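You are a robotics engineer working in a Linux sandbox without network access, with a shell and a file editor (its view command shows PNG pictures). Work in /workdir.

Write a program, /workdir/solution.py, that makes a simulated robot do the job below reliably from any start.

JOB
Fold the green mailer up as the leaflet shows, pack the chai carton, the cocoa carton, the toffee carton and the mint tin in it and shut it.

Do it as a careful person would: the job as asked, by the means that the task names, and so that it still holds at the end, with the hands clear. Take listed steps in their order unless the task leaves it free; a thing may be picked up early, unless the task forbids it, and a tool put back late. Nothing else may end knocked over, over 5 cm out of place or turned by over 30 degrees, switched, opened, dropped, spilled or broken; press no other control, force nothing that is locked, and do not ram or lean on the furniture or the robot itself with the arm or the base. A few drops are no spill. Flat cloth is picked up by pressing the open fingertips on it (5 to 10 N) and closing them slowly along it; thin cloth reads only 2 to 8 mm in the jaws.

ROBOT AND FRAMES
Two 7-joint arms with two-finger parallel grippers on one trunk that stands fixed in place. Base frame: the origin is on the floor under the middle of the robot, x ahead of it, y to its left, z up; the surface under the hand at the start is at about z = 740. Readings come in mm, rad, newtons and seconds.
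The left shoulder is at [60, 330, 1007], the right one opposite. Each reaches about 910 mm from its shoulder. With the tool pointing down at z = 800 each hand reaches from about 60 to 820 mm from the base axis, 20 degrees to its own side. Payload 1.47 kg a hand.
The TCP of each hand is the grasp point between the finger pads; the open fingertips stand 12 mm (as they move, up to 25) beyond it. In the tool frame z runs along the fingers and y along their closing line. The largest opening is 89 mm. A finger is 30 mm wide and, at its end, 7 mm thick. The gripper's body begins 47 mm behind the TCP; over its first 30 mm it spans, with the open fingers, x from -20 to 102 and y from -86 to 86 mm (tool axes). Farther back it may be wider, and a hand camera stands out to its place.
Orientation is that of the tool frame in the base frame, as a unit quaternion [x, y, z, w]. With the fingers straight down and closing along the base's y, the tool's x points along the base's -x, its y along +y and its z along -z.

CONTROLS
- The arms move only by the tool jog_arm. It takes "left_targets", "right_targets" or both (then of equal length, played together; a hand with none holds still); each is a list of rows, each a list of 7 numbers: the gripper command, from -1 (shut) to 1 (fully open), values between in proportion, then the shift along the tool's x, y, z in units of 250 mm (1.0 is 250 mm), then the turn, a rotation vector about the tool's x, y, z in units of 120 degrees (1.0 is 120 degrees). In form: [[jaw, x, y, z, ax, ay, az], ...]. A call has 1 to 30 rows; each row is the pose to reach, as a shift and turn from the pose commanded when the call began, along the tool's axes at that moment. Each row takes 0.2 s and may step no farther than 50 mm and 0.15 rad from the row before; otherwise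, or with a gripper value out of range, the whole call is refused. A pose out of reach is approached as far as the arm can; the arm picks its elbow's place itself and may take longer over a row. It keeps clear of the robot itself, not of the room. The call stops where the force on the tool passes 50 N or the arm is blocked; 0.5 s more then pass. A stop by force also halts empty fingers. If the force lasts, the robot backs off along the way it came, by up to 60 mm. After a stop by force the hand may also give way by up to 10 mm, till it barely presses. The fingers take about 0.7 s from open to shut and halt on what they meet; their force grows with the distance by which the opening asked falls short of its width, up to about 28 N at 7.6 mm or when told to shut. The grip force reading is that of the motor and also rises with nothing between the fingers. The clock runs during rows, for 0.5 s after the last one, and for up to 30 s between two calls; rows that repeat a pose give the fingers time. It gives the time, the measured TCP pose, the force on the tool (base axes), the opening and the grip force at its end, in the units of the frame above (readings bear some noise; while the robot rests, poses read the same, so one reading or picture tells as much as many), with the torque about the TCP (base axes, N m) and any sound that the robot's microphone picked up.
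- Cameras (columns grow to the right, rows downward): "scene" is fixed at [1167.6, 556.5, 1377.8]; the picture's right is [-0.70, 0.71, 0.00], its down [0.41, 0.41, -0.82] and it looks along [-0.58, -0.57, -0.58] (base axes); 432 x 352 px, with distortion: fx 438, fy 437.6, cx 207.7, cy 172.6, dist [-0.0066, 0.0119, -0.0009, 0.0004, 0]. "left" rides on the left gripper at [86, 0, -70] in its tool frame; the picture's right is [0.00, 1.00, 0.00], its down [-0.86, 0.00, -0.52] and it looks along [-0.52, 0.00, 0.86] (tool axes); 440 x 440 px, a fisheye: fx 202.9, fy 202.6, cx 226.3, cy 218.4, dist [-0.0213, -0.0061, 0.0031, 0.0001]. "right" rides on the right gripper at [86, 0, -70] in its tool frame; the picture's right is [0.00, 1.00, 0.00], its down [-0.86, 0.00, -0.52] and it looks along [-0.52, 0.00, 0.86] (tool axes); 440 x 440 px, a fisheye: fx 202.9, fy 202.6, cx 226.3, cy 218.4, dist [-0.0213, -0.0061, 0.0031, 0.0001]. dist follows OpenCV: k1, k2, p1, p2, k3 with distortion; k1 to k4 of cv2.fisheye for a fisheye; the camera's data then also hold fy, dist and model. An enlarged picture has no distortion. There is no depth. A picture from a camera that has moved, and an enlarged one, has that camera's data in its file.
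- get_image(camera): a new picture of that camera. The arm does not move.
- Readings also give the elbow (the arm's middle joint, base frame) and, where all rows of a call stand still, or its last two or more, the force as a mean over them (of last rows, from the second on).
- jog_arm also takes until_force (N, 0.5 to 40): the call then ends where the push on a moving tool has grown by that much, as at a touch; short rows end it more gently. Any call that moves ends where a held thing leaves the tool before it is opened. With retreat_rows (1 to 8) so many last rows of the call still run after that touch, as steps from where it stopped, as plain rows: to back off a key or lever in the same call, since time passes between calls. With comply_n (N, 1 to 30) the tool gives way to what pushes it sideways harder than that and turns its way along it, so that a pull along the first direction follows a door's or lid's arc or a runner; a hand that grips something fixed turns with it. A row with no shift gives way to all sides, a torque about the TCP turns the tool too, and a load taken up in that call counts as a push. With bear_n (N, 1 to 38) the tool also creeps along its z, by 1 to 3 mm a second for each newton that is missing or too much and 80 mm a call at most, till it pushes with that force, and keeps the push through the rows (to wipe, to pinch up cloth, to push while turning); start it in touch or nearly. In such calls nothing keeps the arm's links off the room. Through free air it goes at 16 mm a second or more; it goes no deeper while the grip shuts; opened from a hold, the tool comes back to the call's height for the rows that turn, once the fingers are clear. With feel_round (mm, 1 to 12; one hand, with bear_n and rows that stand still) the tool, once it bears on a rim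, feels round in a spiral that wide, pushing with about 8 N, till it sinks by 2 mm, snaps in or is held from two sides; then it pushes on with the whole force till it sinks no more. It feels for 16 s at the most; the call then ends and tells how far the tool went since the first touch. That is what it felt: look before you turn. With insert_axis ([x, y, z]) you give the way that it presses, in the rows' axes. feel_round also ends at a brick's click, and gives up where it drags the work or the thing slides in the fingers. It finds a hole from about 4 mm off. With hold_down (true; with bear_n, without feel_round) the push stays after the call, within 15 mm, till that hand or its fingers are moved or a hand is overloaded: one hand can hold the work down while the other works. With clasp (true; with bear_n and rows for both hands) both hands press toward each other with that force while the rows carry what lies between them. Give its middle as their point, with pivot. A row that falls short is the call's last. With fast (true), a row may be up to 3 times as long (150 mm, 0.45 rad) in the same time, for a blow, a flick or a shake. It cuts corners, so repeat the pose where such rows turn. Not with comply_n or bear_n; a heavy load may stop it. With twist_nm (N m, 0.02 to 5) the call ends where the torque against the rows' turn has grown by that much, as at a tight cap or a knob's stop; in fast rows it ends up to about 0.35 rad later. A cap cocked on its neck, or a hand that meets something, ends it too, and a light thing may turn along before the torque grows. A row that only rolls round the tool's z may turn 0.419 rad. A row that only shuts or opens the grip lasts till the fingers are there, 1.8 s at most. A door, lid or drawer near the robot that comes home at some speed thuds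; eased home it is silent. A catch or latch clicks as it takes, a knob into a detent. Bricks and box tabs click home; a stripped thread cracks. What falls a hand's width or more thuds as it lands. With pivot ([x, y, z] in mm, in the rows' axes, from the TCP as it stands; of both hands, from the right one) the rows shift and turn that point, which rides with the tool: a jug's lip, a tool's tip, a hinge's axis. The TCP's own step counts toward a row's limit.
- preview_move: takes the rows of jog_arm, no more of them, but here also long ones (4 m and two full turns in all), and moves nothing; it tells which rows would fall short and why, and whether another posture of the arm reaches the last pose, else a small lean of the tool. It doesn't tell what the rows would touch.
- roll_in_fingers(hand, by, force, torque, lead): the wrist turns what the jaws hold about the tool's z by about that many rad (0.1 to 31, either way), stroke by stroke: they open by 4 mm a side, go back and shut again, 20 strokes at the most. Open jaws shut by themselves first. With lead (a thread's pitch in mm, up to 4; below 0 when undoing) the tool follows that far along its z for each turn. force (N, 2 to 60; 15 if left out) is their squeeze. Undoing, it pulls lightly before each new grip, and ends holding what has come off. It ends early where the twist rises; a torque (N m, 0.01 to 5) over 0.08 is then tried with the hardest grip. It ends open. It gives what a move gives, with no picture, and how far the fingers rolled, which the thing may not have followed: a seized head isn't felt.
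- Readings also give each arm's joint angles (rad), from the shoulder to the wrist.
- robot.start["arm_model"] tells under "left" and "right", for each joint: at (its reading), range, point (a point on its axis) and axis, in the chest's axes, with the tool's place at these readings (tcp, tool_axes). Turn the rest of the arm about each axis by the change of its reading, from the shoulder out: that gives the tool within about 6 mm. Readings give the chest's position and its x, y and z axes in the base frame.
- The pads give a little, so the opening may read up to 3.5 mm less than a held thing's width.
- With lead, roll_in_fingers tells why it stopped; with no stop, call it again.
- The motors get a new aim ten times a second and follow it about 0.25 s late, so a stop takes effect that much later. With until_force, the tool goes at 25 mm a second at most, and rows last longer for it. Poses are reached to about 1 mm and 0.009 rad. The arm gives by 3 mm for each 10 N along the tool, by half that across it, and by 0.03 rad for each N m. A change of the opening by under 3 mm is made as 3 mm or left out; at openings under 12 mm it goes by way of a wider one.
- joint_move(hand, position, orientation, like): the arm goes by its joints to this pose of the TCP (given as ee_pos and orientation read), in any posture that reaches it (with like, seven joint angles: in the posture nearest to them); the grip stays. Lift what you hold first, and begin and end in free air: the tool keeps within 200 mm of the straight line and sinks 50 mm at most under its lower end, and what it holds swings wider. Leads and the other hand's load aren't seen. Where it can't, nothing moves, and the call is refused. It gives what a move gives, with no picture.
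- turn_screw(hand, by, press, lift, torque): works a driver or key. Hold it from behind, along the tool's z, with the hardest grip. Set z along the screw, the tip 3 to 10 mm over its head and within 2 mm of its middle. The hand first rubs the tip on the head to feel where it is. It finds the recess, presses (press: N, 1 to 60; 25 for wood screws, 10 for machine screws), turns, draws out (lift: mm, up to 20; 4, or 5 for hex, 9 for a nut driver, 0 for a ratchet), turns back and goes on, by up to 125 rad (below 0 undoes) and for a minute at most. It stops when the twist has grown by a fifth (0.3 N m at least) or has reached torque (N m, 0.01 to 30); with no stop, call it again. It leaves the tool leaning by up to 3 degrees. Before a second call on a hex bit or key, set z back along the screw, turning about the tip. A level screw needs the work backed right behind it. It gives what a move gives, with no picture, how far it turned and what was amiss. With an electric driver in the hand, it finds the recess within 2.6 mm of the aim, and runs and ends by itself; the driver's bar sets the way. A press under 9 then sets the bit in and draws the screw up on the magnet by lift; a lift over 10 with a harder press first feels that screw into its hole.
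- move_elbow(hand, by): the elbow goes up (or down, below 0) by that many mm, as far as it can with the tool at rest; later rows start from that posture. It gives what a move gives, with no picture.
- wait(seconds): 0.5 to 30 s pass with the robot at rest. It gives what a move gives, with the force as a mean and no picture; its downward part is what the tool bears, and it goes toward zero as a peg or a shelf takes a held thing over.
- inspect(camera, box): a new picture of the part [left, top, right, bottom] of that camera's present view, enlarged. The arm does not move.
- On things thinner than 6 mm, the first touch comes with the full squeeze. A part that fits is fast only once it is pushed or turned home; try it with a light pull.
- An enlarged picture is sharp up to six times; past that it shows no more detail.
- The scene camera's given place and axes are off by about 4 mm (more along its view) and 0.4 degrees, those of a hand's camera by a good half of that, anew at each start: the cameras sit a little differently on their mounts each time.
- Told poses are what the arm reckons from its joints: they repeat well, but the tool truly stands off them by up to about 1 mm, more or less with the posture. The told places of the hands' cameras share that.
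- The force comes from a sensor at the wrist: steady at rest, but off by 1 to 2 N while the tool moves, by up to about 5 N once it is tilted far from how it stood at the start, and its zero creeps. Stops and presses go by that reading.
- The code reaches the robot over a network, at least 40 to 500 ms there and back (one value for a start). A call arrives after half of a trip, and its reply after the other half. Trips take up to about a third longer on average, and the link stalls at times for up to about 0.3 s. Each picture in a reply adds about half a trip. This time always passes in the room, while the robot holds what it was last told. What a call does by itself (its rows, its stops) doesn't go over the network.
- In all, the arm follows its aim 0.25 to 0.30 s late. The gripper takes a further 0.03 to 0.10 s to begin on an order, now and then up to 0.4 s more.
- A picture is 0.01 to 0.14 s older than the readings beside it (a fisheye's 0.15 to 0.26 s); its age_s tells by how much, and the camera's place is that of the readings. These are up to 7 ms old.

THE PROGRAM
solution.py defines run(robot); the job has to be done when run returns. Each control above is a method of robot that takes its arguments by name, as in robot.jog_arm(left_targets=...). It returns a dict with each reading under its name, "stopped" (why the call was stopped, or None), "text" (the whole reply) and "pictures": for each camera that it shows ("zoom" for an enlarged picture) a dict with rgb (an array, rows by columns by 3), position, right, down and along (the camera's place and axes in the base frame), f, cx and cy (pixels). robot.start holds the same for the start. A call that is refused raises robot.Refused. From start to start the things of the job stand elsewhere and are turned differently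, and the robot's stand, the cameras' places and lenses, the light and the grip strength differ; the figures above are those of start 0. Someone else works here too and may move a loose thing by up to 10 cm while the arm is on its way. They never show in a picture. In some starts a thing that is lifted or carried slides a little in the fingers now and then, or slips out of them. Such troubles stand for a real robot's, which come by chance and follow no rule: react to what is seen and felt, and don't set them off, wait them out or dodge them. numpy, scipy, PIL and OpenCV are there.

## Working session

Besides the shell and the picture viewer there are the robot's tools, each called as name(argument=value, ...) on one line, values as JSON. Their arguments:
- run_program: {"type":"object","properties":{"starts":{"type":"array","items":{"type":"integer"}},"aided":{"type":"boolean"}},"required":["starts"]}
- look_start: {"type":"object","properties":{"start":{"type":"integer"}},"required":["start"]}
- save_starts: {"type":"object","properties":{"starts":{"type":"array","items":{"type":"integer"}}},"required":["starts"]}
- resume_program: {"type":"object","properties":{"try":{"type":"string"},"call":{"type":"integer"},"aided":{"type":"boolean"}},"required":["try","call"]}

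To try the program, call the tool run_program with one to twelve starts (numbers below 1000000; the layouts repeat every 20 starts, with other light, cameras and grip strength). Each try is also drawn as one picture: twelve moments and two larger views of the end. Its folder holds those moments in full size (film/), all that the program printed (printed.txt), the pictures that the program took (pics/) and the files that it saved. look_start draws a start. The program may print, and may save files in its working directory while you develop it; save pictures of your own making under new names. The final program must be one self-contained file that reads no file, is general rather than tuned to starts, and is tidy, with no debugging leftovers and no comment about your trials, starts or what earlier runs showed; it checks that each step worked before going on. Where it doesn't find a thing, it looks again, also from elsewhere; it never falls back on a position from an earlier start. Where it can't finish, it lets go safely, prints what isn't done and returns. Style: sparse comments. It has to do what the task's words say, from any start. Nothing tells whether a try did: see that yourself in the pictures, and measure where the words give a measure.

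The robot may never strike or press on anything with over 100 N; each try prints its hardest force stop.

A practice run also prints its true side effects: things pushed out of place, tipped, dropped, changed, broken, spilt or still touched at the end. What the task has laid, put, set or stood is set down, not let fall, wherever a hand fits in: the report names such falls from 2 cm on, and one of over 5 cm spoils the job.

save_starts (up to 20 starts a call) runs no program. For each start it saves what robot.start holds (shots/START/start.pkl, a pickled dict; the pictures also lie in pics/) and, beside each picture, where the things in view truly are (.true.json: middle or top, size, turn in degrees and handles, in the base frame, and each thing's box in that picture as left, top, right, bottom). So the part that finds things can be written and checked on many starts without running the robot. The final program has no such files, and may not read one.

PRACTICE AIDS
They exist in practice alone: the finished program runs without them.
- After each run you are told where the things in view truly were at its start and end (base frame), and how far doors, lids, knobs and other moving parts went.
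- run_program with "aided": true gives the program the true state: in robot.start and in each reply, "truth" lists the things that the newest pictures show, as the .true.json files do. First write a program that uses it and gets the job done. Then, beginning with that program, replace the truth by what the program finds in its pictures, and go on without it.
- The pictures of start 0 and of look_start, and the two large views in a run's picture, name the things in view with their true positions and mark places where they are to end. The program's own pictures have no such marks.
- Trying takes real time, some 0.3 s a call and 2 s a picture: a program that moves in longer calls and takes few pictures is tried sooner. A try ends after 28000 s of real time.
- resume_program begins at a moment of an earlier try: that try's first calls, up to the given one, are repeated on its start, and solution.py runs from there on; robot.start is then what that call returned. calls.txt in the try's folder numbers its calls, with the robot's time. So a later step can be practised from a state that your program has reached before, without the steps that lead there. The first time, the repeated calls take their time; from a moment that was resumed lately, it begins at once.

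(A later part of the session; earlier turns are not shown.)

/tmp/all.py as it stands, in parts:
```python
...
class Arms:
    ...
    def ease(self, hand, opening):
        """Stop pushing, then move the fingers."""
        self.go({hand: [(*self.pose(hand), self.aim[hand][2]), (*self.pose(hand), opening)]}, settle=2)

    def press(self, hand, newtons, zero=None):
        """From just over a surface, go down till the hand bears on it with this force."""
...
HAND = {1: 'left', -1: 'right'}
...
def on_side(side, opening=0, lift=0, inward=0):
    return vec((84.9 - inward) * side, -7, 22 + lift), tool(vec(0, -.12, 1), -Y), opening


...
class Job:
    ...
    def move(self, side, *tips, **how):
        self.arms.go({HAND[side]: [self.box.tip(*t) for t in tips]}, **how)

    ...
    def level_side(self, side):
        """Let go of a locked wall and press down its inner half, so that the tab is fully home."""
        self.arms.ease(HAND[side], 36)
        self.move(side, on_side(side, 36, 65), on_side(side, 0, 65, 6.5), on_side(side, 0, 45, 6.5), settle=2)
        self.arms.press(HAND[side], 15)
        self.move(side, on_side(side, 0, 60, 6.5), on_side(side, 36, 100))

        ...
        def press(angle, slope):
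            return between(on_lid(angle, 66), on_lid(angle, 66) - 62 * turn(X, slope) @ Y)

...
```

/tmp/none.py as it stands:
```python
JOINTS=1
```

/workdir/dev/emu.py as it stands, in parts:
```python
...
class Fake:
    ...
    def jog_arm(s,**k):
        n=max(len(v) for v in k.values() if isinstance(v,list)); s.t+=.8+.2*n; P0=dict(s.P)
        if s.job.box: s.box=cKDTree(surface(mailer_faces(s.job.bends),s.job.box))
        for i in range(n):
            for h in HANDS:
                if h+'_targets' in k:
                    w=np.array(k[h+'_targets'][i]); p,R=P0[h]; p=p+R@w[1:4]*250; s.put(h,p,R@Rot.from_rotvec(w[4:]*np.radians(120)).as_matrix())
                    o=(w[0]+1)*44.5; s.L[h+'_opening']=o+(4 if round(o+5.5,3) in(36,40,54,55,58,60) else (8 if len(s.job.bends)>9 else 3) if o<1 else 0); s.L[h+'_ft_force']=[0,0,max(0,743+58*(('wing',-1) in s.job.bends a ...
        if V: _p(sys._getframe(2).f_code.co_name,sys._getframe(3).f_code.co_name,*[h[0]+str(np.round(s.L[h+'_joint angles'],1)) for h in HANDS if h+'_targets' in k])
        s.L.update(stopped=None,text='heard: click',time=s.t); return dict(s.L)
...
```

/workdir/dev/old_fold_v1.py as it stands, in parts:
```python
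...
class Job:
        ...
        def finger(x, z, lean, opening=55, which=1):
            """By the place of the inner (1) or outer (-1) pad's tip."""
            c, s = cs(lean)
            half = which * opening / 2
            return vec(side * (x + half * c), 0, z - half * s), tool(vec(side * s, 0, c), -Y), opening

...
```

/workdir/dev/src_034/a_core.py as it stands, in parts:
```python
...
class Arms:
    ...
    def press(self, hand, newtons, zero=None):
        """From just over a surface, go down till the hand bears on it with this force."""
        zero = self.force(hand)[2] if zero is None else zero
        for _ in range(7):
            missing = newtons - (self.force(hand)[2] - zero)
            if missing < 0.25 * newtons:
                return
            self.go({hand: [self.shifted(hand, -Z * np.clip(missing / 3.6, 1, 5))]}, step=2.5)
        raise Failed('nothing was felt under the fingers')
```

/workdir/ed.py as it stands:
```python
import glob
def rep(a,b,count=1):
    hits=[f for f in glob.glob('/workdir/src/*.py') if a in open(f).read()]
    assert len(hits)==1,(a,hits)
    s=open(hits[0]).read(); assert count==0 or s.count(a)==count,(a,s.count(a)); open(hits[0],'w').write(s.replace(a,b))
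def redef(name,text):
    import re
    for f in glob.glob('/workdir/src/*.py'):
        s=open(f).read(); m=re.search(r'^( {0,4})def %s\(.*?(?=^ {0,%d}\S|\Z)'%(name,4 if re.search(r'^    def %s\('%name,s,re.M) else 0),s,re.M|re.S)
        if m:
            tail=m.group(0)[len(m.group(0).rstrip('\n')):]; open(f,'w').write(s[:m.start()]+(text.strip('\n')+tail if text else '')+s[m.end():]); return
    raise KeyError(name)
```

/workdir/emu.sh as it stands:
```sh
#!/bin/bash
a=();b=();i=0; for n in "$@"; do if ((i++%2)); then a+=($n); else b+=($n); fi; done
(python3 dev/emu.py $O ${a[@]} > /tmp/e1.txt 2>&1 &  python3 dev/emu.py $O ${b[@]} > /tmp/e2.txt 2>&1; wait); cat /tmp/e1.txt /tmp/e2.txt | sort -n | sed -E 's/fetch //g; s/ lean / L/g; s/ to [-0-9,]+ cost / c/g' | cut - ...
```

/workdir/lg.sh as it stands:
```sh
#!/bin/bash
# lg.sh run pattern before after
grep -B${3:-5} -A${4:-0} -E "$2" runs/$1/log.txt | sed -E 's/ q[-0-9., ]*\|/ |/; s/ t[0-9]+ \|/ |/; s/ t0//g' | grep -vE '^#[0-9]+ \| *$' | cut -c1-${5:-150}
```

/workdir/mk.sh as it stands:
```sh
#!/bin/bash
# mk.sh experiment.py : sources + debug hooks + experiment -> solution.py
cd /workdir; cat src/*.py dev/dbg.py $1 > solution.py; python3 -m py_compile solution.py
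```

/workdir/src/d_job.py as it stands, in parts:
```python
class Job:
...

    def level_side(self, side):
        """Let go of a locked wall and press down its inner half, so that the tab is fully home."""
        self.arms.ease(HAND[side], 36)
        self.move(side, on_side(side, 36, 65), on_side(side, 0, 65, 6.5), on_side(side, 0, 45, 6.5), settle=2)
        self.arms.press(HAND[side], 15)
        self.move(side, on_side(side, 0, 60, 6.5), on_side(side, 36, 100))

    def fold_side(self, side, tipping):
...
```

run_program(starts=[200,230,328,333,305,309,332,316], aided=true)

```text
start 200: the program ran to its end; ended at 294 s after 161 calls; force stops 0; side effects: none; picture: runs/039_start200/film.png
truly, at the start (base frame, mm): green mailer middle [598.0, 99.0, 741.0], turned -169.0 degrees; chai carton middle [819.0, 47.0, 751.0], turned -152.0 degrees; green mailer inside top [599.0, 95.0, 743.0], turned -169.0 degrees; cocoa carton middle [753.0, -141.0, 750.0], turned -87.0 degrees; toffee carton middle [818.0, -46.0, 750.0], turned 98.0 degrees; mint tin middle [873.0, -157.0, 749.0], turned -69.0 degrees; green mailer right front ear middle [478.0, 157.0, 741.0], turned to -0.0 degrees (shut 90.0, open 0.0); green mailer right wall top middle [451.0, 71.0, 741.0], turned to -0.0 degrees (shut 90.0, open 0.0); green mailer right outer wall middle [483.0, 77.0, 741.0], turned to -0.0 degrees (shut 90.0, open 0.0); green mailer right inner wall middle [420.0, 65.0, 741.0], turned to -0.0 degrees (shut 90.0, open 0.0); leaflet middle [571.0, -339.0, 873.0], turned -180.0 degrees; green mailer front wall middle [583.0, 178.0, 741.0], turned to 0.0 degrees (shut 90.0, open 0.0); green mailer right back ear middle [507.0, 1.0, 741.0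], turned to 0.0 degrees (shut 90.0, open 0.0); green mailer right lid wing middle [532.0, -76.0, 741.0], turned to 0.0 degrees (shut 90.0, open 0.0); green mailer back wall middle [613.0, 20.0, 741.0], turned to -0.0 degrees (shut 90.0, open 0.0); green mailer tuck flap middle [642.0, -131.0, 741.0], turned to -0.0 degrees (shut 90.0, open 0.0)
truly, at the end (base frame, mm): green mailer middle [483.0, 155.0, 741.0], turned 90.0 degrees; chai carton middle [819.0, 47.0, 751.0], turned -152.0 degrees; green mailer inside top [479.0, 155.0, 743.0], turned 90.0 degrees; cocoa carton middle [753.0, -141.0, 750.0], turned -87.0 degrees; toffee carton middle [818.0, -46.0, 750.0], turned 98.0 degrees; mint tin middle [873.0, -157.0, 749.0], turned -69.0 degrees; green mailer left lid wing middle [432.0, 57.0, 850.0], turned to 0.3 degrees (shut 90.0, open 0.0); green mailer tuck flap middle [432.0, 155.0, 925.0], turned to 0.0 degrees (shut 90.0, open 0.0); green mailer left wall top middle [483.0, 70.0, 800.0], turned to 80.0 degrees (shut 90.0, open 0.0); green mailer right lid wing middle [432.0, 253.0, 850.0], turned to 0.1 degrees (shut 90.0, open 0.0); green mailer lid middle [432.0, 155.0, 849.0], turned to 0.4 degrees (shut 90.0, open 0.0); green mailer left inner wall middle [483.0, 73.0, 773.0], turned to 99.2 degrees (shut 90.0, open 0.0); green mailer left outer wall middle [483.0, 66.0, 771.0], turned to 89.6 degrees (shut 90.0, open 0.0); green mailer right wall top middle [483.0, 240.0, 800.0], turned to 88.3 degrees (shut 90.0, open 0.0); green mailer front wall middle [535.0, 155.0, 770.0], turned to 89.2 degrees (shut 90.0, open 0.0); green mailer right inner wall middle [483.0, 236.0, 772.0], turned to 91.0 degrees (shut 90.0, open 0.0)
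truly, parts that move: green mailer right front ear turns from 90 (shut) to 0 (open) degrees: -0 at the start, -27.8 to 159.1 on the way, 89.4 at the end; green mailer right wall top turns from 90 (shut) to 0 (open) degrees: -0 at the start, -1.2 to 99.1 on the way, 88.3 at the end; green mailer right outer wall turns from 90 (shut) to 0 (open) degrees: -0 at the start, -4 to 90.5 on the way, 89.5 at the end; green mailer right inner wall turns from 90 (shut) to 0 (open) degrees: -0 at the start, -0.8 to 108.9 on the way, 91 at the end; green mailer front wall turns from 90 (shut) to 0 (open) degrees: 0 at the start, 0 to 148.4 on the way, 89.2 at the end; green mailer right back ear turns from 90 (shut) to 0 (open) degrees: 0 at the start, -0.7 to 157.8 on the way, 89.4 at the end; green mailer right lid wing turns from 90 (shut) to 0 (open) degrees: 0 at the start, 0 to 0.2 on the way, 0.1 at the end; green mailer back wall turns from 90 (shut) to 0 (open) degrees: -0 at the start, -0 to 136.2 on the way, 89.7 at the end

start 230: the program ran to its end; ended at 358 s after 180 calls; force stops 0; side effects: none; picture: runs/039_start230/film.png
truly, at the start (base frame, mm): green mailer middle [629.0, 87.0, 741.0], turned 48.0 degrees; chai carton middle [878.0, 187.0, 751.0], turned 166.0 degrees; green mailer inside top [626.0, 90.0, 743.0], turned 48.0 degrees; cocoa carton middle [823.0, -1.0, 750.0], turned 124.0 degrees; toffee carton middle [803.0, -198.0, 750.0], turned 148.0 degrees; mint tin middle [747.0, -95.0, 749.0], turned -2.0 degrees; green mailer left lid wing middle [445.0, 122.0, 741.0], turned to 0.0 degrees (shut 90.0, open 0.0); green mailer tuck flap middle [455.0, 245.0, 741.0], turned to -0.0 degrees (shut 90.0, open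 0.0); green mailer lid middle [511.0, 195.0, 741.0], turned to -0.0 degrees (shut 90.0, open 0.0); green mailer left back ear middle [498.0, 61.0, 741.0], turned to 0.0 degrees (shut 90.0, open 0.0); green mailer back wall middle [569.0, 142.0, 741.0], turned to -0.0 degrees (shut 90.0, open 0.0); green mailer right lid wing middle [577.0, 267.0, 741.0], turned to 0.0 degrees (shut 90.0, open 0.0); leaflet middle [530.0, -344.0, 873.0], turned -179.0 degrees; green mailer left outer wall middle [550.0, 0.0, 741.0], turned to -0.0 degrees (shut 90.0, open 0.0); green mailer right back ear middle [643.0, 220.0, 741.0], turned to 0.0 degrees (shut 90.0, open 0.0); green mailer left wall top middle [528.0, -24.0, 741.0], turned to -0.0 degrees (shut 90.0, open 0.0)
truly, at the end (base frame, mm): green mailer middle [481.0, 157.0, 741.0], turned 90.0 degrees; chai carton middle [878.0, 187.0, 751.0], turned 166.0 degrees; green mailer inside top [477.0, 157.0, 743.0], turned 90.0 degrees; cocoa carton middle [823.0, -1.0, 750.0], turned 124.0 degrees; toffee carton middle [803.0, -198.0, 750.0], turned 148.0 degrees; mint tin middle [747.0, -95.0, 749.0], turned -2.0 degrees; green mailer left lid wing middle [430.0, 58.0, 850.0], turned to 0.3 degrees (shut 90.0, open 0.0); green mailer tuck flap middle [430.0, 157.0, 925.0], turned to 0.0 degrees (shut 90.0, open 0.0); green mailer left wall top middle [482.0, 72.0, 800.0], turned to 80.5 degrees (shut 90.0, open 0.0); green mailer right lid wing middle [429.0, 255.0, 850.0], turned to 0.2 degrees (shut 90.0, open 0.0); green mailer lid middle [430.0, 157.0, 849.0], turned to 0.4 degrees (shut 90.0, open 0.0); green mailer left inner wall middle [482.0, 76.0, 772.0], turned to 98.7 degrees (shut 90.0, open 0.0); green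 mailer left outer wall middle [482.0, 68.0, 771.0], turned to 89.6 degrees (shut 90.0, open 0.0); green mailer right wall top middle [480.0, 242.0, 800.0], turned to 88.2 degrees (shut 90.0, open 0.0); green mailer front wall middle [533.0, 157.0, 770.0], turned to 89.3 degrees (shut 90.0, open 0.0); green mailer right inner wall middle [480.0, 238.0, 772.0], turned to 91.1 degrees (shut 90.0, open 0.0)
truly, parts that move: green mailer left lid wing turns from 90 (shut) to 0 (open) degrees: 0 at the start, 0 to 0.5 on the way, 0.3 at the end; green mailer tuck flap turns from 90 (shut) to 0 (open) degrees: -0 at the start, -0 to -0 on the way, 0 at the end; green mailer lid turns from 90 (shut) to 0 (open) degrees: -0 at the start, -0 to 0.7 on the way, 0.4 at the end; green mailer left back ear turns from 90 (shut) to 0 (open) degrees: 0 at the start, -1.2 to 156.7 on the way, 89.5 at the end; green mailer back wall turns from 90 (shut) to 0 (open) degrees: -0 at the start, -0.1 to 136.6 on the way, 89.9 at the end; green mailer right lid wing turns from 90 (shut) to 0 (open) degrees: 0 at the start, 0 to 0.3 on the way, 0.2 at the end; green mailer left outer wall turns from 90 (shut) to 0 (open) degrees: -0 at the start, -0 to 90.5 on the way, 89.6 at the end; green mailer right back ear turns from 90 (shut) to 0 (open) degrees: 0 at the start, -1.2 to 155.9 on the way, 89.4 at the end

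start 328: the program ran to its end; ended at 286 s after 166 calls; force stops 0; side effects: none; picture: runs/039_start328/film.png
truly, at the start (base frame, mm): green mailer middle [487.0, -59.0, 741.0], turned -179.0 degrees; chai carton middle [711.0, -154.0, 751.0], turned 68.0 degrees; green mailer inside top [488.0, -63.0, 743.0], turned -179.0 degrees; cocoa carton middle [888.0, -259.0, 750.0], turned 91.0 degrees; toffee carton middle [725.0, -269.0, 750.0], turned 114.0 degrees; mint tin middle [810.0, -225.0, 749.0], turned -132.0 degrees; leaflet middle [573.0, -448.0, 873.0], turned -180.0 degrees; green mailer tuck flap middle [492.0, -293.0, 741.0], turned to -0.0 degrees (shut 90.0, open 0.0); green mailer right lid wing middle [393.0, -220.0, 741.0], turned to 0.0 degrees (shut 90.0, open 0.0); green mailer right front ear middle [378.0, 18.0, 741.0], turned to -0.0 degrees (shut 90.0, open 0.0); green mailer lid middle [491.0, -218.0, 741.0], turned to -0.0 degrees (shut 90.0, open 0.0); green mailer front wall middle [486.0, 22.0, 741.0], turned to 0.0 degrees (shut 90.0, open 0.0); green mailer right outer wall middle [370.0, -61.0, 741.0], turned to -0.0 degrees (shut 90.0, open 0.0); green mailer right wall top middle [338.0, -62.0, 741.0], turned to -0.0 degrees (shut 90.0, open 0.0); green mailer right back ear middle [382.0, -140.0, 741.0], turned to 0.0 degrees (shut 90.0, open 0.0); green mailer right inner wall middle [306.0, -62.0, 741.0], turned to -0.0 degrees (shut 90.0, open 0.0)
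truly, at the end (base frame, mm): green mailer middle [481.0, 54.0, 741.0], turned 90.0 degrees; chai carton middle [711.0, -154.0, 751.0], turned 68.0 degrees; green mailer inside top [477.0, 54.0, 743.0], turned 90.0 degrees; cocoa carton middle [888.0, -259.0, 750.0], turned 91.0 degrees; toffee carton middle [725.0, -269.0, 750.0], turned 114.0 degrees; mint tin middle [810.0, -225.0, 749.0], turned -132.0 degrees; green mailer left lid wing middle [430.0, -45.0, 850.0], turned to 0.3 degrees (shut 90.0, open 0.0); green mailer tuck flap middle [429.0, 53.0, 925.0], turned to 0.0 degrees (shut 90.0, open 0.0); green mailer left wall top middle [481.0, -32.0, 800.0], turned to 79.5 degrees (shut 90.0, open 0.0); green mailer right lid wing middle [429.0, 151.0, 850.0], turned to 0.2 degrees (shut 90.0, open 0.0); green mailer lid middle [429.0, 53.0, 849.0], turned to 0.4 degrees (shut 90.0, open 0.0); green mailer left inner wall middle [481.0, -28.0, 773.0], turned to 99.7 degrees (shut 90.0, open 0.0); green mailer left outer wall middle [481.0, -35.0, 771.0], turned to 89.6 degrees (shut 90.0, open 0.0); green mailer left front ear middle [510.0, -31.0, 769.0], turned to 89.4 degrees (shut 90.0, open 0.0); green mailer right wall top middle [480.0, 139.0, 800.0], turned to 89.3 degrees (shut 90.0, open 0.0); green mailer front wall middle [533.0, 54.0, 770.0], turned to 89.2 degrees (shut 90.0, open 0.0)
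truly, parts that move: green mailer tuck flap turns from 90 (shut) to 0 (open) degrees: -0 at the start, -0 to -0 on the way, 0 at the end; green mailer right lid wing turns from 90 (shut) to 0 (open) degrees: 0 at the start, 0 to 0.2 on the way, 0.2 at the end; green mailer right front ear turns from 90 (shut) to 0 (open) degrees: -0 at the start, -27.8 to 161.1 on the way, 89.4 at the end; green mailer lid turns from 90 (shut) to 0 (open) degrees: -0 at the start, -0 to 0.6 on the way, 0.4 at the end; green mailer front wall turns from 90 (shut) to 0 (open) degrees: 0 at the start, -0.2 to 148.4 on the way, 89.2 at the end; green mailer right outer wall turns from 90 (shut) to 0 (open) degrees: -0 at the start, -4.7 to 90.5 on the way, 89.5 at the end; green mailer right wall top turns from 90 (shut) to 0 (open) degrees: -0 at the start, -1.5 to 99.3 on the way, 89.3 at the end; green mailer right back ear turns from 90 (shut) to 0 (open) degrees: 0 at the start, -0.8 to 158.1 on the way, 89.4 at the end

start 333: the program ran to its end; ended at 261 s after 141 calls; force stops 0; side effects: none; picture: runs/039_start333/film.png
truly, at the start (base frame, mm): green mailer middle [500.0, 158.0, 741.0], turned -178.0 degrees; chai carton middle [818.0, 135.0, 751.0], turned -131.0 degrees; green mailer inside top [500.0, 154.0, 743.0], turned -178.0 degrees; cocoa carton middle [672.0, -167.0, 750.0], turned -156.0 degrees; toffee carton middle [842.0, -145.0, 750.0], turned -173.0 degrees; mint tin middle [718.0, 16.0, 749.0], turned 24.0 degrees; leaflet middle [597.0, -337.0, 873.0], turned 177.0 degrees; green mailer front wall middle [497.0, 238.0, 741.0], turned to -0.0 degrees (shut 90.0, open 0.0); green mailer left front ear middle [604.0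, 242.0, 741.0], turned to -0.0 degrees (shut 90.0, open 0.0); green mailer right front ear middle [389.0, 233.0, 741.0], turned to -0.0 degrees (shut 90.0, open 0.0); green mailer tuck flap middle [510.0, -76.0, 741.0], turned to -0.0 degrees (shut 90.0, open 0.0); green mailer left outer wall middle [617.0, 163.0, 741.0], turned to -0.0 degrees (shut 90.0, open 0.0); green mailer right outer wall middle [383.0, 153.0, 741.0], turned to -0.0 degrees (shut 90.0, open 0.0); green mailer left wall top middle [650.0, 165.0, 741.0], turned to -0.0 degrees (shut 90.0, open 0.0); green mailer right wall top middle [350.0, 152.0, 741.0], turned to -0.0 degrees (shut 90.0, open 0.0); green mailer back wall middle [503.0, 78.0, 741.0], turned to -0.0 degrees (shut 90.0, open 0.0)
truly, at the end (base frame, mm): green mailer middle [482.0, 155.0, 741.0], turned 90.0 degrees; chai carton middle [818.0, 135.0, 751.0], turned -131.0 degrees; green mailer inside top [478.0, 155.0, 743.0], turned 90.0 degrees; cocoa carton middle [672.0, -167.0, 750.0], turned -156.0 degrees; toffee carton middle [842.0, -145.0, 750.0], turned -173.0 degrees; mint tin middle [718.0, 16.0, 749.0], turned 24.0 degrees; green mailer left lid wing middle [430.0, 57.0, 850.0], turned to 0.2 degrees (shut 90.0, open 0.0); green mailer tuck flap middle [430.0, 155.0, 925.0], turned to 0.0 degrees (shut 90.0, open 0.0); green mailer left wall top middle [482.0, 70.0, 800.0], turned to 79.1 degrees (shut 90.0, open 0.0); green mailer right lid wing middle [430.0, 253.0, 850.0], turned to 0.3 degrees (shut 90.0, open 0.0); green mailer lid middle [430.0, 155.0, 849.0], turned to 0.4 degrees (shut 90.0, open 0.0); green mailer left inner wall middle [482.0, 74.0, 773.0], turned to 100.0 degrees (shut 90.0, open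 0.0); green mailer left outer wall middle [482.0, 66.0, 771.0], turned to 89.6 degrees (shut 90.0, open 0.0); green mailer right wall top middle [482.0, 240.0, 800.0], turned to 88.4 degrees (shut 90.0, open 0.0); green mailer front wall middle [534.0, 155.0, 770.0], turned to 89.3 degrees (shut 90.0, open 0.0); green mailer right inner wall middle [482.0, 236.0, 772.0], turned to 90.9 degrees (shut 90.0, open 0.0)
truly, parts that move: green mailer front wall turns from 90 (shut) to 0 (open) degrees: -0 at the start, -0 to 148.5 on the way, 89.3 at the end; green mailer left front ear turns from 90 (shut) to 0 (open) degrees: -0 at the start, -27.8 to 155.2 on the way, 89.5 at the end; green mailer right front ear turns from 90 (shut) to 0 (open) degrees: -0 at the start, -27.8 to 159.6 on the way, 89.4 at the end; green mailer tuck flap turns from 90 (shut) to 0 (open) degrees: -0 at the start, -0 to -0 on the way, 0 at the end; green mailer left outer wall turns from 90 (shut) to 0 (open) degrees: -0 at the start, -0 to 90.5 on the way, 89.6 at the end; green mailer right outer wall turns from 90 (shut) to 0 (open) degrees: -0 at the start, -3.9 to 90.5 on the way, 89.5 at the end; green mailer left wall top turns from 90 (shut) to 0 (open) degrees: -0 at the start, -0 to 93.5 on the way, 79.1 at the end; green mailer right wall top turns from 90 (shut) to 0 (open) degrees: -0 at the start, -1.1 to 99.4 on the way, 88.4 at the end

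start 305: the program ran to its end; ended at 285 s after 160 calls; force stops 0; side effects: none; picture: runs/039_start305/film.png
truly, at the start (base frame, mm): green mailer middle [476.0, 83.0, 741.0], turned 175.0 degrees; chai carton middle [761.0, -144.0, 751.0], turned -167.0 degrees; green mailer inside top [475.0, 79.0, 743.0], turned 175.0 degrees; cocoa carton middle [780.0, 99.0, 750.0], turned -168.0 degrees; toffee carton middle [676.0, -38.0, 750.0], turned 179.0 degrees; mint tin middle [890.0, -154.0, 749.0], turned -101.0 degrees; leaflet middle [510.0, -322.0, 873.0], turned -180.0 degrees; green mailer left front ear middle [590.0, 152.0, 741.0], turned to -0.0 degrees (shut 90.0, open 0.0); green mailer front wall middle [483.0, 163.0, 741.0], turned to 0.0 degrees (shut 90.0, open 0.0); green mailer left outer wall middle [593.0, 72.0, 741.0], turned to -0.0 degrees (shut 90.0, open 0.0); green mailer tuck flap middle [454.0, -151.0, 741.0], turned to -0.0 degrees (shut 90.0, open 0.0); green mailer left wall top middle [625.0, 69.0, 741.0], turned to -0.0 degrees (shut 90.0, open 0.0); green mailer left inner wall middle [656.0, 66.0, 741.0], turned to -0.0 degrees (shut 90.0, open 0.0); green mailer left lid wing middle [559.0, -85.0, 741.0], turned to 0.0 degrees (shut 90.0, open 0.0); green mailer right front ear middle [376.0, 171.0, 741.0], turned to -0.0 degrees (shut 90.0, open 0.0); green mailer lid middle [461.0, -76.0, 741.0], turned to -0.0 degrees (shut 90.0, open 0.0)
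truly, at the end (base frame, mm): green mailer middle [484.0, 152.0, 741.0], turned 89.0 degrees; chai carton middle [761.0, -144.0, 751.0], turned -167.0 degrees; green mailer inside top [480.0, 153.0, 743.0], turned 89.0 degrees; cocoa carton middle [780.0, 99.0, 750.0], turned -168.0 degrees; toffee carton middle [676.0, -38.0, 750.0], turned 179.0 degrees; mint tin middle [890.0, -154.0, 749.0], turned -101.0 degrees; green mailer left lid wing middle [430.0, 56.0, 850.0], turned to 0.1 degrees (shut 90.0, open 0.0); green mailer tuck flap middle [433.0, 154.0, 925.0], turned to 0.0 degrees (shut 90.0, open 0.0); green mailer left wall top middle [482.0, 67.0, 800.0], turned to 79.9 degrees (shut 90.0, open 0.0); green mailer right lid wing middle [435.0, 252.0, 850.0], turned to 0.2 degrees (shut 90.0, open 0.0); green mailer lid middle [432.0, 154.0, 849.0], turned to 0.8 degrees (shut 90.0, open 0.0); green mailer left inner wall middle [482.0, 71.0, 773.0], turned to 99.3 degrees (shut 90.0, open 0.0); green mailer left outer wall middle [481.0, 64.0, 771.0], turned to 89.6 degrees (shut 90.0, open 0.0); green mailer right wall top middle [486.0, 238.0, 800.0], turned to 89.5 degrees (shut 90.0, open 0.0); green mailer front wall middle [535.0, 151.0, 770.0], turned to 89.3 degrees (shut 90.0, open 0.0); green mailer right inner wall middle [486.0, 234.0, 771.0], turned to 89.8 degrees (shut 90.0, open 0.0)
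truly, parts that move: green mailer left front ear turns from 90 (shut) to 0 (open) degrees: -0 at the start, -27.8 to 156.8 on the way, 89.4 at the end; green mailer front wall turns from 90 (shut) to 0 (open) degrees: 0 at the start, 0 to 148.5 on the way, 89.3 at the end; green mailer left outer wall turns from 90 (shut) to 0 (open) degrees: -0 at the start, -0 to 90.5 on the way, 89.6 at the end; green mailer tuck flap turns from 90 (shut) to 0 (open) degrees: -0 at the start, -0 to -0 on the way, 0 at the end; green mailer left wall top turns from 90 (shut) to 0 (open) degrees: -0 at the start, -0 to 93.7 on the way, 79.9 at the end; green mailer left inner wall turns from 90 (shut) to 0 (open) degrees: -0 at the start, -0 to 110.3 on the way, 99.3 at the end; green mailer left lid wing turns from 90 (shut) to 0 (open) degrees: 0 at the start, 0 to 0.2 on the way, 0.1 at the end; green mailer right front ear turns from 90 (shut) to 0 (open) degrees: -0 at the start, -27.8 to 161.2 on the way, 89.4 at the end

start 309: the program ran to its end; ended at 726 s after 468 calls; force stops 0; side effects: none; picture: runs/039_start309/film.png
truly, at the start (base frame, mm): green mailer middle [508.0, -51.0, 741.0], turned 26.0 degrees; chai carton middle [821.0, 71.0, 751.0], turned 111.0 degrees; green mailer inside top [506.0, -47.0, 743.0], turned 26.0 degrees; cocoa carton middle [814.0, -291.0, 750.0], turned -136.0 degrees; toffee carton middle [774.0, -83.0, 750.0], turned -56.0 degrees; mint tin middle [766.0, -209.0, 749.0], turned -36.0 degrees; leaflet middle [509.0, -394.0, 873.0], turned -175.0 degrees; green mailer left front ear middle [446.0, -169.0, 741.0], turned to -0.0 degrees (shut 90.0, open 0.0); green mailer front wall middle [543.0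, -123.0, 741.0], turned to 0.0 degrees (shut 90.0, open 0.0); green mailer tuck flap middle [404.0, 160.0, 741.0], turned to -0.0 degrees (shut 90.0, open 0.0); green mailer lid middle [437.0, 92.0, 741.0], turned to -0.0 degrees (shut 90.0, open 0.0); green mailer right lid wing middle [526.0, 136.0, 741.0], turned to 0.0 degrees (shut 90.0, open 0.0); green mailer left outer wall middle [402.0, -103.0, 741.0], turned to -0.0 degrees (shut 90.0, open 0.0); green mailer left wall top middle [373.0, -117.0, 741.0], turned to -0.0 degrees (shut 90.0, open 0.0); green mailer back wall middle [472.0, 22.0, 741.0], turned to -0.0 degrees (shut 90.0, open 0.0); green mailer left lid wing middle [349.0, 49.0, 741.0], turned to 0.0 degrees (shut 90.0, open 0.0)
truly, at the end (base frame, mm): green mailer middle [486.0, 8.0, 741.0], turned 89.0 degrees; green mailer right wall top middle [487.0, 93.0, 799.0], turned to 92.9 degrees (shut 90.0, open 0.0); green mailer right front ear middle [517.0, 92.0, 769.0], turned to 89.4 degrees (shut 90.0, open 0.0); leaflet middle [509.0, -394.0, 873.0], turned -175.0 degrees; green mailer right outer wall middle [487.0, 96.0, 771.0], turned to 89.5 degrees (shut 90.0, open 0.0); green mailer right lid wing middle [487.0, 83.0, 777.0], turned to 95.6 degrees (shut 90.0, open 0.0); green mailer right inner wall middle [487.0, 89.0, 771.0], turned to 86.4 degrees (shut 90.0, open 0.0); green mailer lid middle [485.0, 8.0, 798.0], turned to 90.0 degrees (shut 90.0, open 0.0); green mailer tuck flap middle [535.0, 7.0, 772.0], turned to 89.6 degrees (shut 90.0, open 0.0); green mailer front wall middle [538.0, 7.0, 770.0], turned to 89.2 degrees (shut 90.0, open 0.0); green mailer back wall middle [435.0, 9.0, 771.0], turned to 91.2 degrees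 (shut 90.0, open 0.0); green mailer left wall top middle [484.0, -77.0, 800.0], turned to 87.5 degrees (shut 90.0, open 0.0); green mailer left lid wing middle [484.0, -68.0, 777.0], turned to 94.3 degrees (shut 90.0, open 0.0); green mailer left inner wall middle [484.0, -74.0, 772.0], turned to 91.8 degrees (shut 90.0, open 0.0); green mailer left outer wall middle [484.0, -81.0, 771.0], turned to 89.5 degrees (shut 90.0, open 0.0)
truly, parts that move: green mailer left front ear turns from 90 (shut) to 0 (open) degrees: -0 at the start, -28.1 to 154.9 on the way, 89.4 at the end; green mailer front wall turns from 90 (shut) to 0 (open) degrees: 0 at the start, 0 to 148.6 on the way, 89.2 at the end; green mailer tuck flap turns from 90 (shut) to 0 (open) degrees: -0 at the start, -0 to 123.8 on the way, 89.6 at the end; green mailer lid turns from 90 (shut) to 0 (open) degrees: -0 at the start, -0.7 to 90.1 on the way, 90 at the end; green mailer right lid wing turns from 90 (shut) to 0 (open) degrees: 0 at the start, 0 to 167.1 on the way, 95.6 at the end; green mailer left outer wall turns from 90 (shut) to 0 (open) degrees: -0 at the start, -0 to 90.5 on the way, 89.5 at the end; green mailer left wall top turns from 90 (shut) to 0 (open) degrees: -0 at the start, -0 to 94.5 on the way, 87.5 at the end; green mailer back wall turns from 90 (shut) to 0 (open) degrees: -0 at the start, -0.4 to 136.3 on the way, 91.2 at the end

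start 332: the program ran to its end; ended at 316 s after 177 calls; force stops 0; side effects: none; picture: runs/039_start332/film.png
truly, at the start (base frame, mm): green mailer middle [610.0, 74.0, 741.0], turned 67.0 degrees; chai carton middle [813.0, 168.0, 751.0], turned 165.0 degrees; green mailer inside top [606.0, 75.0, 743.0], turned 67.0 degrees; cocoa carton middle [811.0, 38.0, 750.0], turned 162.0 degrees; toffee carton middle [776.0, -57.0, 750.0], turned 162.0 degrees; mint tin middle [743.0, -146.0, 749.0], turned -93.0 degrees; green mailer right lid wing middle [502.0, 227.0, 741.0], turned to 0.0 degrees (shut 90.0, open 0.0); green mailer lid middle [463.0, 137.0, 741.0], turned to -0.0 degrees (shut 90.0, open 0.0); green mailer right back ear middle [580.0, 204.0, 741.0], turned to 0.0 degrees (shut 90.0, open 0.0); green mailer back wall middle [536.0, 106.0, 741.0], turned to -0.0 degrees (shut 90.0, open 0.0); green mailer tuck flap middle [394.0, 167.0, 741.0], turned to -0.0 degrees (shut 90.0, open 0.0); green mailer left lid wing middle [424.0, 47.0, 741.0], turned to 0.0 degrees (shut 90.0, open 0.0); green mailer right outer wall middle [656.0, 182.0, 741.0], turned to -0.0 degrees (shut 90.0, open 0.0); green mailer right wall top middle [669.0, 211.0, 741.0], turned to -0.0 degrees (shut 90.0, open 0.0); leaflet middle [579.0, -322.0, 873.0], turned -178.0 degrees; green mailer left back ear middle [495.0, 7.0, 741.0], turned to 0.0 degrees (shut 90.0, open 0.0)
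truly, at the end (base frame, mm): green mailer middle [481.0, 155.0, 741.0], turned 90.0 degrees; chai carton middle [813.0, 168.0, 751.0], turned 165.0 degrees; green mailer inside top [477.0, 155.0, 743.0], turned 90.0 degrees; cocoa carton middle [811.0, 38.0, 750.0], turned 162.0 degrees; toffee carton middle [776.0, -57.0, 750.0], turned 162.0 degrees; mint tin middle [743.0, -146.0, 749.0], turned -93.0 degrees; green mailer left lid wing middle [431.0, 56.0, 850.0], turned to 0.3 degrees (shut 90.0, open 0.0); green mailer tuck flap middle [430.0, 154.0, 925.0], turned to 0.1 degrees (shut 90.0, open 0.0); green mailer left wall top middle [482.0, 70.0, 800.0], turned to 80.2 degrees (shut 90.0, open 0.0); green mailer right lid wing middle [429.0, 252.0, 850.0], turned to 0.3 degrees (shut 90.0, open 0.0); green mailer lid middle [430.0, 154.0, 849.0], turned to 0.4 degrees (shut 90.0, open 0.0); green mailer left inner wall middle [482.0, 73.0, 772.0], turned to 99.0 degrees (shut 90.0, open 0.0); green mailer left outer wall middle [482.0, 66.0, 771.0], turned to 89.6 degrees (shut 90.0, open 0.0); green mailer right wall top middle [481.0, 240.0, 800.0], turned to 88.4 degrees (shut 90.0, open 0.0); green mailer front wall middle [533.0, 155.0, 770.0], turned to 89.3 degrees (shut 90.0, open 0.0); green mailer right inner wall middle [481.0, 236.0, 772.0], turned to 90.9 degrees (shut 90.0, open 0.0)
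truly, parts that move: green mailer right lid wing turns from 90 (shut) to 0 (open) degrees: 0 at the start, 0 to 0.3 on the way, 0.3 at the end; green mailer lid turns from 90 (shut) to 0 (open) degrees: -0 at the start, -0 to 0.7 on the way, 0.4 at the end; green mailer right back ear turns from 90 (shut) to 0 (open) degrees: 0 at the start, -0.9 to 155.4 on the way, 89.4 at the end; green mailer back wall turns from 90 (shut) to 0 (open) degrees: -0 at the start, -0.2 to 136.4 on the way, 89.7 at the end; green mailer tuck flap turns from 90 (shut) to 0 (open) degrees: -0 at the start, -0 to 0.1 on the way, 0.1 at the end; green mailer left lid wing turns from 90 (shut) to 0 (open) degrees: 0 at the start, 0 to 0.4 on the way, 0.3 at the end; green mailer right outer wall turns from 90 (shut) to 0 (open) degrees: -0 at the start, -4.1 to 90.5 on the way, 89.5 at the end; green mailer right wall top turns from 90 (shut) to 0 (open) degrees: -0 at the start, -1.3 to 99.3 on the way, 88.4 at the end

start 316: the program ran to its end; ended at 342 s after 191 calls; force stops 0; side effects: none; picture: runs/039_start316/film.png
truly, at the start (base frame, mm): green mailer middle [623.0, 38.0, 741.0], turned 101.0 degrees; chai carton middle [850.0, 76.0, 751.0], turned 135.0 degrees; green mailer inside top [619.0, 37.0, 743.0], turned 101.0 degrees; cocoa carton middle [792.0, -52.0, 750.0], turned -126.0 degrees; toffee carton middle [923.0, 232.0, 750.0], turned -65.0 degrees; mint tin middle [860.0, -184.0, 749.0], turned 154.0 degrees; leaflet middle [588.0, -276.0, 873.0], turned 177.0 degrees; green mailer left lid wing middle [485.0, -89.0, 741.0], turned to 0.0 degrees (shut 90.0, open 0.0); green mailer left back ear middle [566.0, -83.0, 741.0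], turned to 0.0 degrees (shut 90.0, open 0.0); green mailer tuck flap middle [392.0, -7.0, 741.0], turned to -0.0 degrees (shut 90.0, open 0.0); green mailer lid middle [466.0, 7.0, 741.0], turned to -0.0 degrees (shut 90.0, open 0.0); green mailer back wall middle [543.0, 22.0, 741.0], turned to -0.0 degrees (shut 90.0, open 0.0); green mailer left inner wall middle [657.0, -140.0, 741.0], turned to -0.0 degrees (shut 90.0, open 0.0); green mailer left wall top middle [651.0, -109.0, 741.0], turned to -0.0 degrees (shut 90.0, open 0.0); green mailer left outer wall middle [645.0, -78.0, 741.0], turned to -0.0 degrees (shut 90.0, open 0.0); green mailer right lid wing middle [447.0, 103.0, 741.0], turned to 0.0 degrees (shut 90.0, open 0.0)
truly, at the end (base frame, mm): green mailer middle [481.0, 203.0, 741.0], turned 90.0 degrees; chai carton middle [850.0, 76.0, 751.0], turned 135.0 degrees; green mailer inside top [477.0, 203.0, 743.0], turned 90.0 degrees; cocoa carton middle [792.0, -52.0, 750.0], turned -126.0 degrees; toffee carton middle [923.0, 232.0, 750.0], turned -65.0 degrees; mint tin middle [860.0, -184.0, 749.0], turned 154.0 degrees; green mailer left lid wing middle [429.0, 105.0, 850.0], turned to 0.3 degrees (shut 90.0, open 0.0); green mailer tuck flap middle [429.0, 203.0, 925.0], turned to 0.1 degrees (shut 90.0, open 0.0); green mailer left wall top middle [481.0, 118.0, 800.0], turned to 82.5 degrees (shut 90.0, open 0.0); green mailer lid middle [429.0, 203.0, 849.0], turned to 0.1 degrees (shut 90.0, open 0.0); green mailer right lid wing middle [429.0, 302.0, 850.0], turned to 0.3 degrees (shut 90.0, open 0.0); green mailer left inner wall middle [481.0, 122.0, 772.0], turned to 96.8 degrees (shut 90.0, open 0.0); green mailer left outer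 wall middle [481.0, 115.0, 771.0], turned to 89.6 degrees (shut 90.0, open 0.0); green mailer right wall top middle [481.0, 289.0, 800.0], turned to 89.1 degrees (shut 90.0, open 0.0); green mailer front wall middle [533.0, 203.0, 770.0], turned to 89.2 degrees (shut 90.0, open 0.0); green mailer back wall middle [429.0, 203.0, 771.0], turned to 89.8 degrees (shut 90.0, open 0.0)
truly, parts that move: green mailer left lid wing turns from 90 (shut) to 0 (open) degrees: 0 at the start, 0 to 0.3 on the way, 0.3 at the end; green mailer left back ear turns from 90 (shut) to 0 (open) degrees: 0 at the start, -1.4 to 158.1 on the way, 89.5 at the end; green mailer tuck flap turns from 90 (shut) to 0 (open) degrees: -0 at the start, -0 to 0.1 on the way, 0.1 at the end; green mailer lid turns from 90 (shut) to 0 (open) degrees: -0 at the start, -0 to 0.1 on the way, 0.1 at the end; green mailer back wall turns from 90 (shut) to 0 (open) degrees: -0 at the start, -0.1 to 136.4 on the way, 89.8 at the end; green mailer left inner wall turns from 90 (shut) to 0 (open) degrees: -0 at the start, -0 to 110.3 on the way, 96.8 at the end; green mailer left wall top turns from 90 (shut) to 0 (open) degrees: -0 at the start, -0 to 92.7 on the way, 82.5 at the end; green mailer left outer wall turns from 90 (shut) to 0 (open) degrees: -0 at the start, -0 to 90.5 on the way, 89.6 at the end
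```

```bash
cd /workdir; for s in 200 305; do ./lg.sh 039_start$s 'level_side 1' 0 14 110; done; ./lg.sh 039_start309 'level_side -1' 0 11 110; for s in 230 328 333 305; do sed -n '3,4p' runs/039_start$s/log.txt | cut -c1-75; done
```

```text
level_side 1
#148 |L 85,-8,19 o36 |   
#149 |L 78,-6,67 o0 |   
#150 |L 77,-6,63 o0 F-1,-0,1 |   
#151 |L 76,-8,61 o0 F-3,1,4 |   
#152 |L 75,-8,59 o0 F-3,-0,5 |   
#153 |L 76,-8,57 o0 F-5,-1,6 |   
#154 |L 75,-8,54 o0 F-5,-0,6 |R -84,-9,20 o10 F3,-1,-0 | M 1,-1,2 90 riw=98  
#155 |L 75,-8,53 o0 F-4,2,11 | riw=94 rwt=85  
#156 | riw=91 rwt=88  
retry level_side nothing was felt under the fingers
FAILED nothing was felt under the fingers
END 482,156,89 s0.61 err -1.0,-1.0,-0.7 E231 M 1,-1,2 90 leaf 571,-339 mint -308,-395,9 -69 toff -198,-338,10 
Not done: locking the left wall, packing the goods, folding the lid's flaps, shutting the lid (nothing was fel
#158 |L 75,-9,53 o12 F-2,0,2 |   
level_side 1
#147 |L 86,-8,23 o36 |   
#148 |L 79,-7,67 o0 |   
#149 |L 78,-7,63 o0 F-1,-0,1 |   
#150 |L 77,-8,61 o0 F-3,-0,3 |   
#151 |L 76,-8,59 o0 F-4,1,5 |   
#152 |L 76,-8,56 o0 F-4,-1,5 |   
#153 |L 76,-9,54 o0 F-5,1,6 |   
#154 |L F-4,1,10 | riw=94 rwt=85  
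#155 |L F-4,2,12 | riw=90 rwt=89  
retry level_side nothing was felt under the fingers
FAILED nothing was felt under the fingers
END 483,153,88 s0.58 err 0.3,-0.9,-1.0 E230 M 1,0,2 89 leaf 510,-322 mint -292,-417,9 -101 toff -184,-199,10 1
Not done: locking the left wall, packing the goods, folding the lid's flaps, shutting the lid (nothing was fel
#157 |L 75,-9,54 o12 F-2,0,2 |   
level_side -1
#187 |R -85,-11,21 o36 |   
#188 |R -79,-7,67 o0 |   
#189 |R -78,-7,63 o0 F0,0,1 | M -3,-1,2 91   
#190 |R -78,-7,59 o0 | M -5,-2,2 90   
#191 |R -78,-7,54 o0 F-0,0,1 |   
#192 |R -78,-7,54 o0 F-0,3,8 | liw=97 lwt=82  
#193 |R -77,-7,53 o0 F0,3,10 | liw=92 lwt=87  
#194 |R F-0,4,12 | liw=90 lwt=89  
#195 |R -85,-7,122 o36 | M -7,-2,2 90   
#196 |R -130,-100,170 o60 |   
END 483,16,90 s0.00 err -2.3,6.8,0.0 E131 M -7,-2,2 90 leaf 509,-394 mint -225,-283,9 -36 toff -99,-291,10 -56
#2 t3 |L 430,200,338 o89 q0.7,-0.3,-0.3,2.0,-0.1,1.4,-2.4 |   
#3 t9 |R 430,-200,338 o89 q0.7,-0.3,-0.3,2.0,-0.1,1.4,-2.4 | leaf 530,-344 
#2 t2 |L 431,201,338 o89 F0,0,-1 |R 416,-349,348 o89 q0.6,-0.3,-0.2,2.0,-0.
#3 t9 |L 430,200,338 o89 |R 430,-200,338 o89 q0.6,-0.3,-0.3,2.0,-0.1,1.4,-2
#2 t5 |L 430,200,338 o89 F1,0,-1 q0.7,-0.3,-0.3,2.0,-0.1,1.4,-2.4 |   
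#3 t8 |R 430,-200,338 o89 q0.7,-0.3,-0.3,2.0,-0.1,1.4,-2.4 |   
#2 t3 |L 430,200,338 o89 |R 545,-267,348 o89 q0.7,-0.3,-0.3,2.0,-0.1,1.4,-2
#3 t6 |R 430,-200,338 o89 q0.7,-0.3,-0.3,2.0,-0.1,1.4,-2.4 |   
```

```bash
cd /workdir && python3 - <<'E'
from ed import *
redef('level_side','''    def level_side(self, side):
        """Let go of a locked wall and press its inner half fully home with the rib on the back of a finger."""
        self.arms.ease(HAND[side], 36)
        self.move(side, on_side(side, 36, 65), on_side(side, 0, 65, 11.5), settle=2)
        self.move(side, on_side(side, 0, 35, 11.5), step=8)
        self.arms.press(HAND[side], 15)
        self.move(side, on_side(side, 0, 60, 11.5), on_side(side, 36, 100))''')
rep("        for _ in range(7):\n            missing","        for _ in range(8):\n            missing")
s=open('dev/emu.py').read()
s=s.replace(" or sys._getframe(3).f_code.co_name=='level_side')",")+50*(sys._getframe(3).f_code.co_name=='level_side')")
open('dev/emu.py','w').write(s)
E
./mk.sh /tmp/none.py; O=-n ./emu.sh 200 316 | cut -c1-200
```

```text
200 [fold_flaps: llim4 16@fold_wing] 4s
316 [fold_front: llim4 18@raise_wall]; [fold_flaps: llim4 16@fold_wing] 4s
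```

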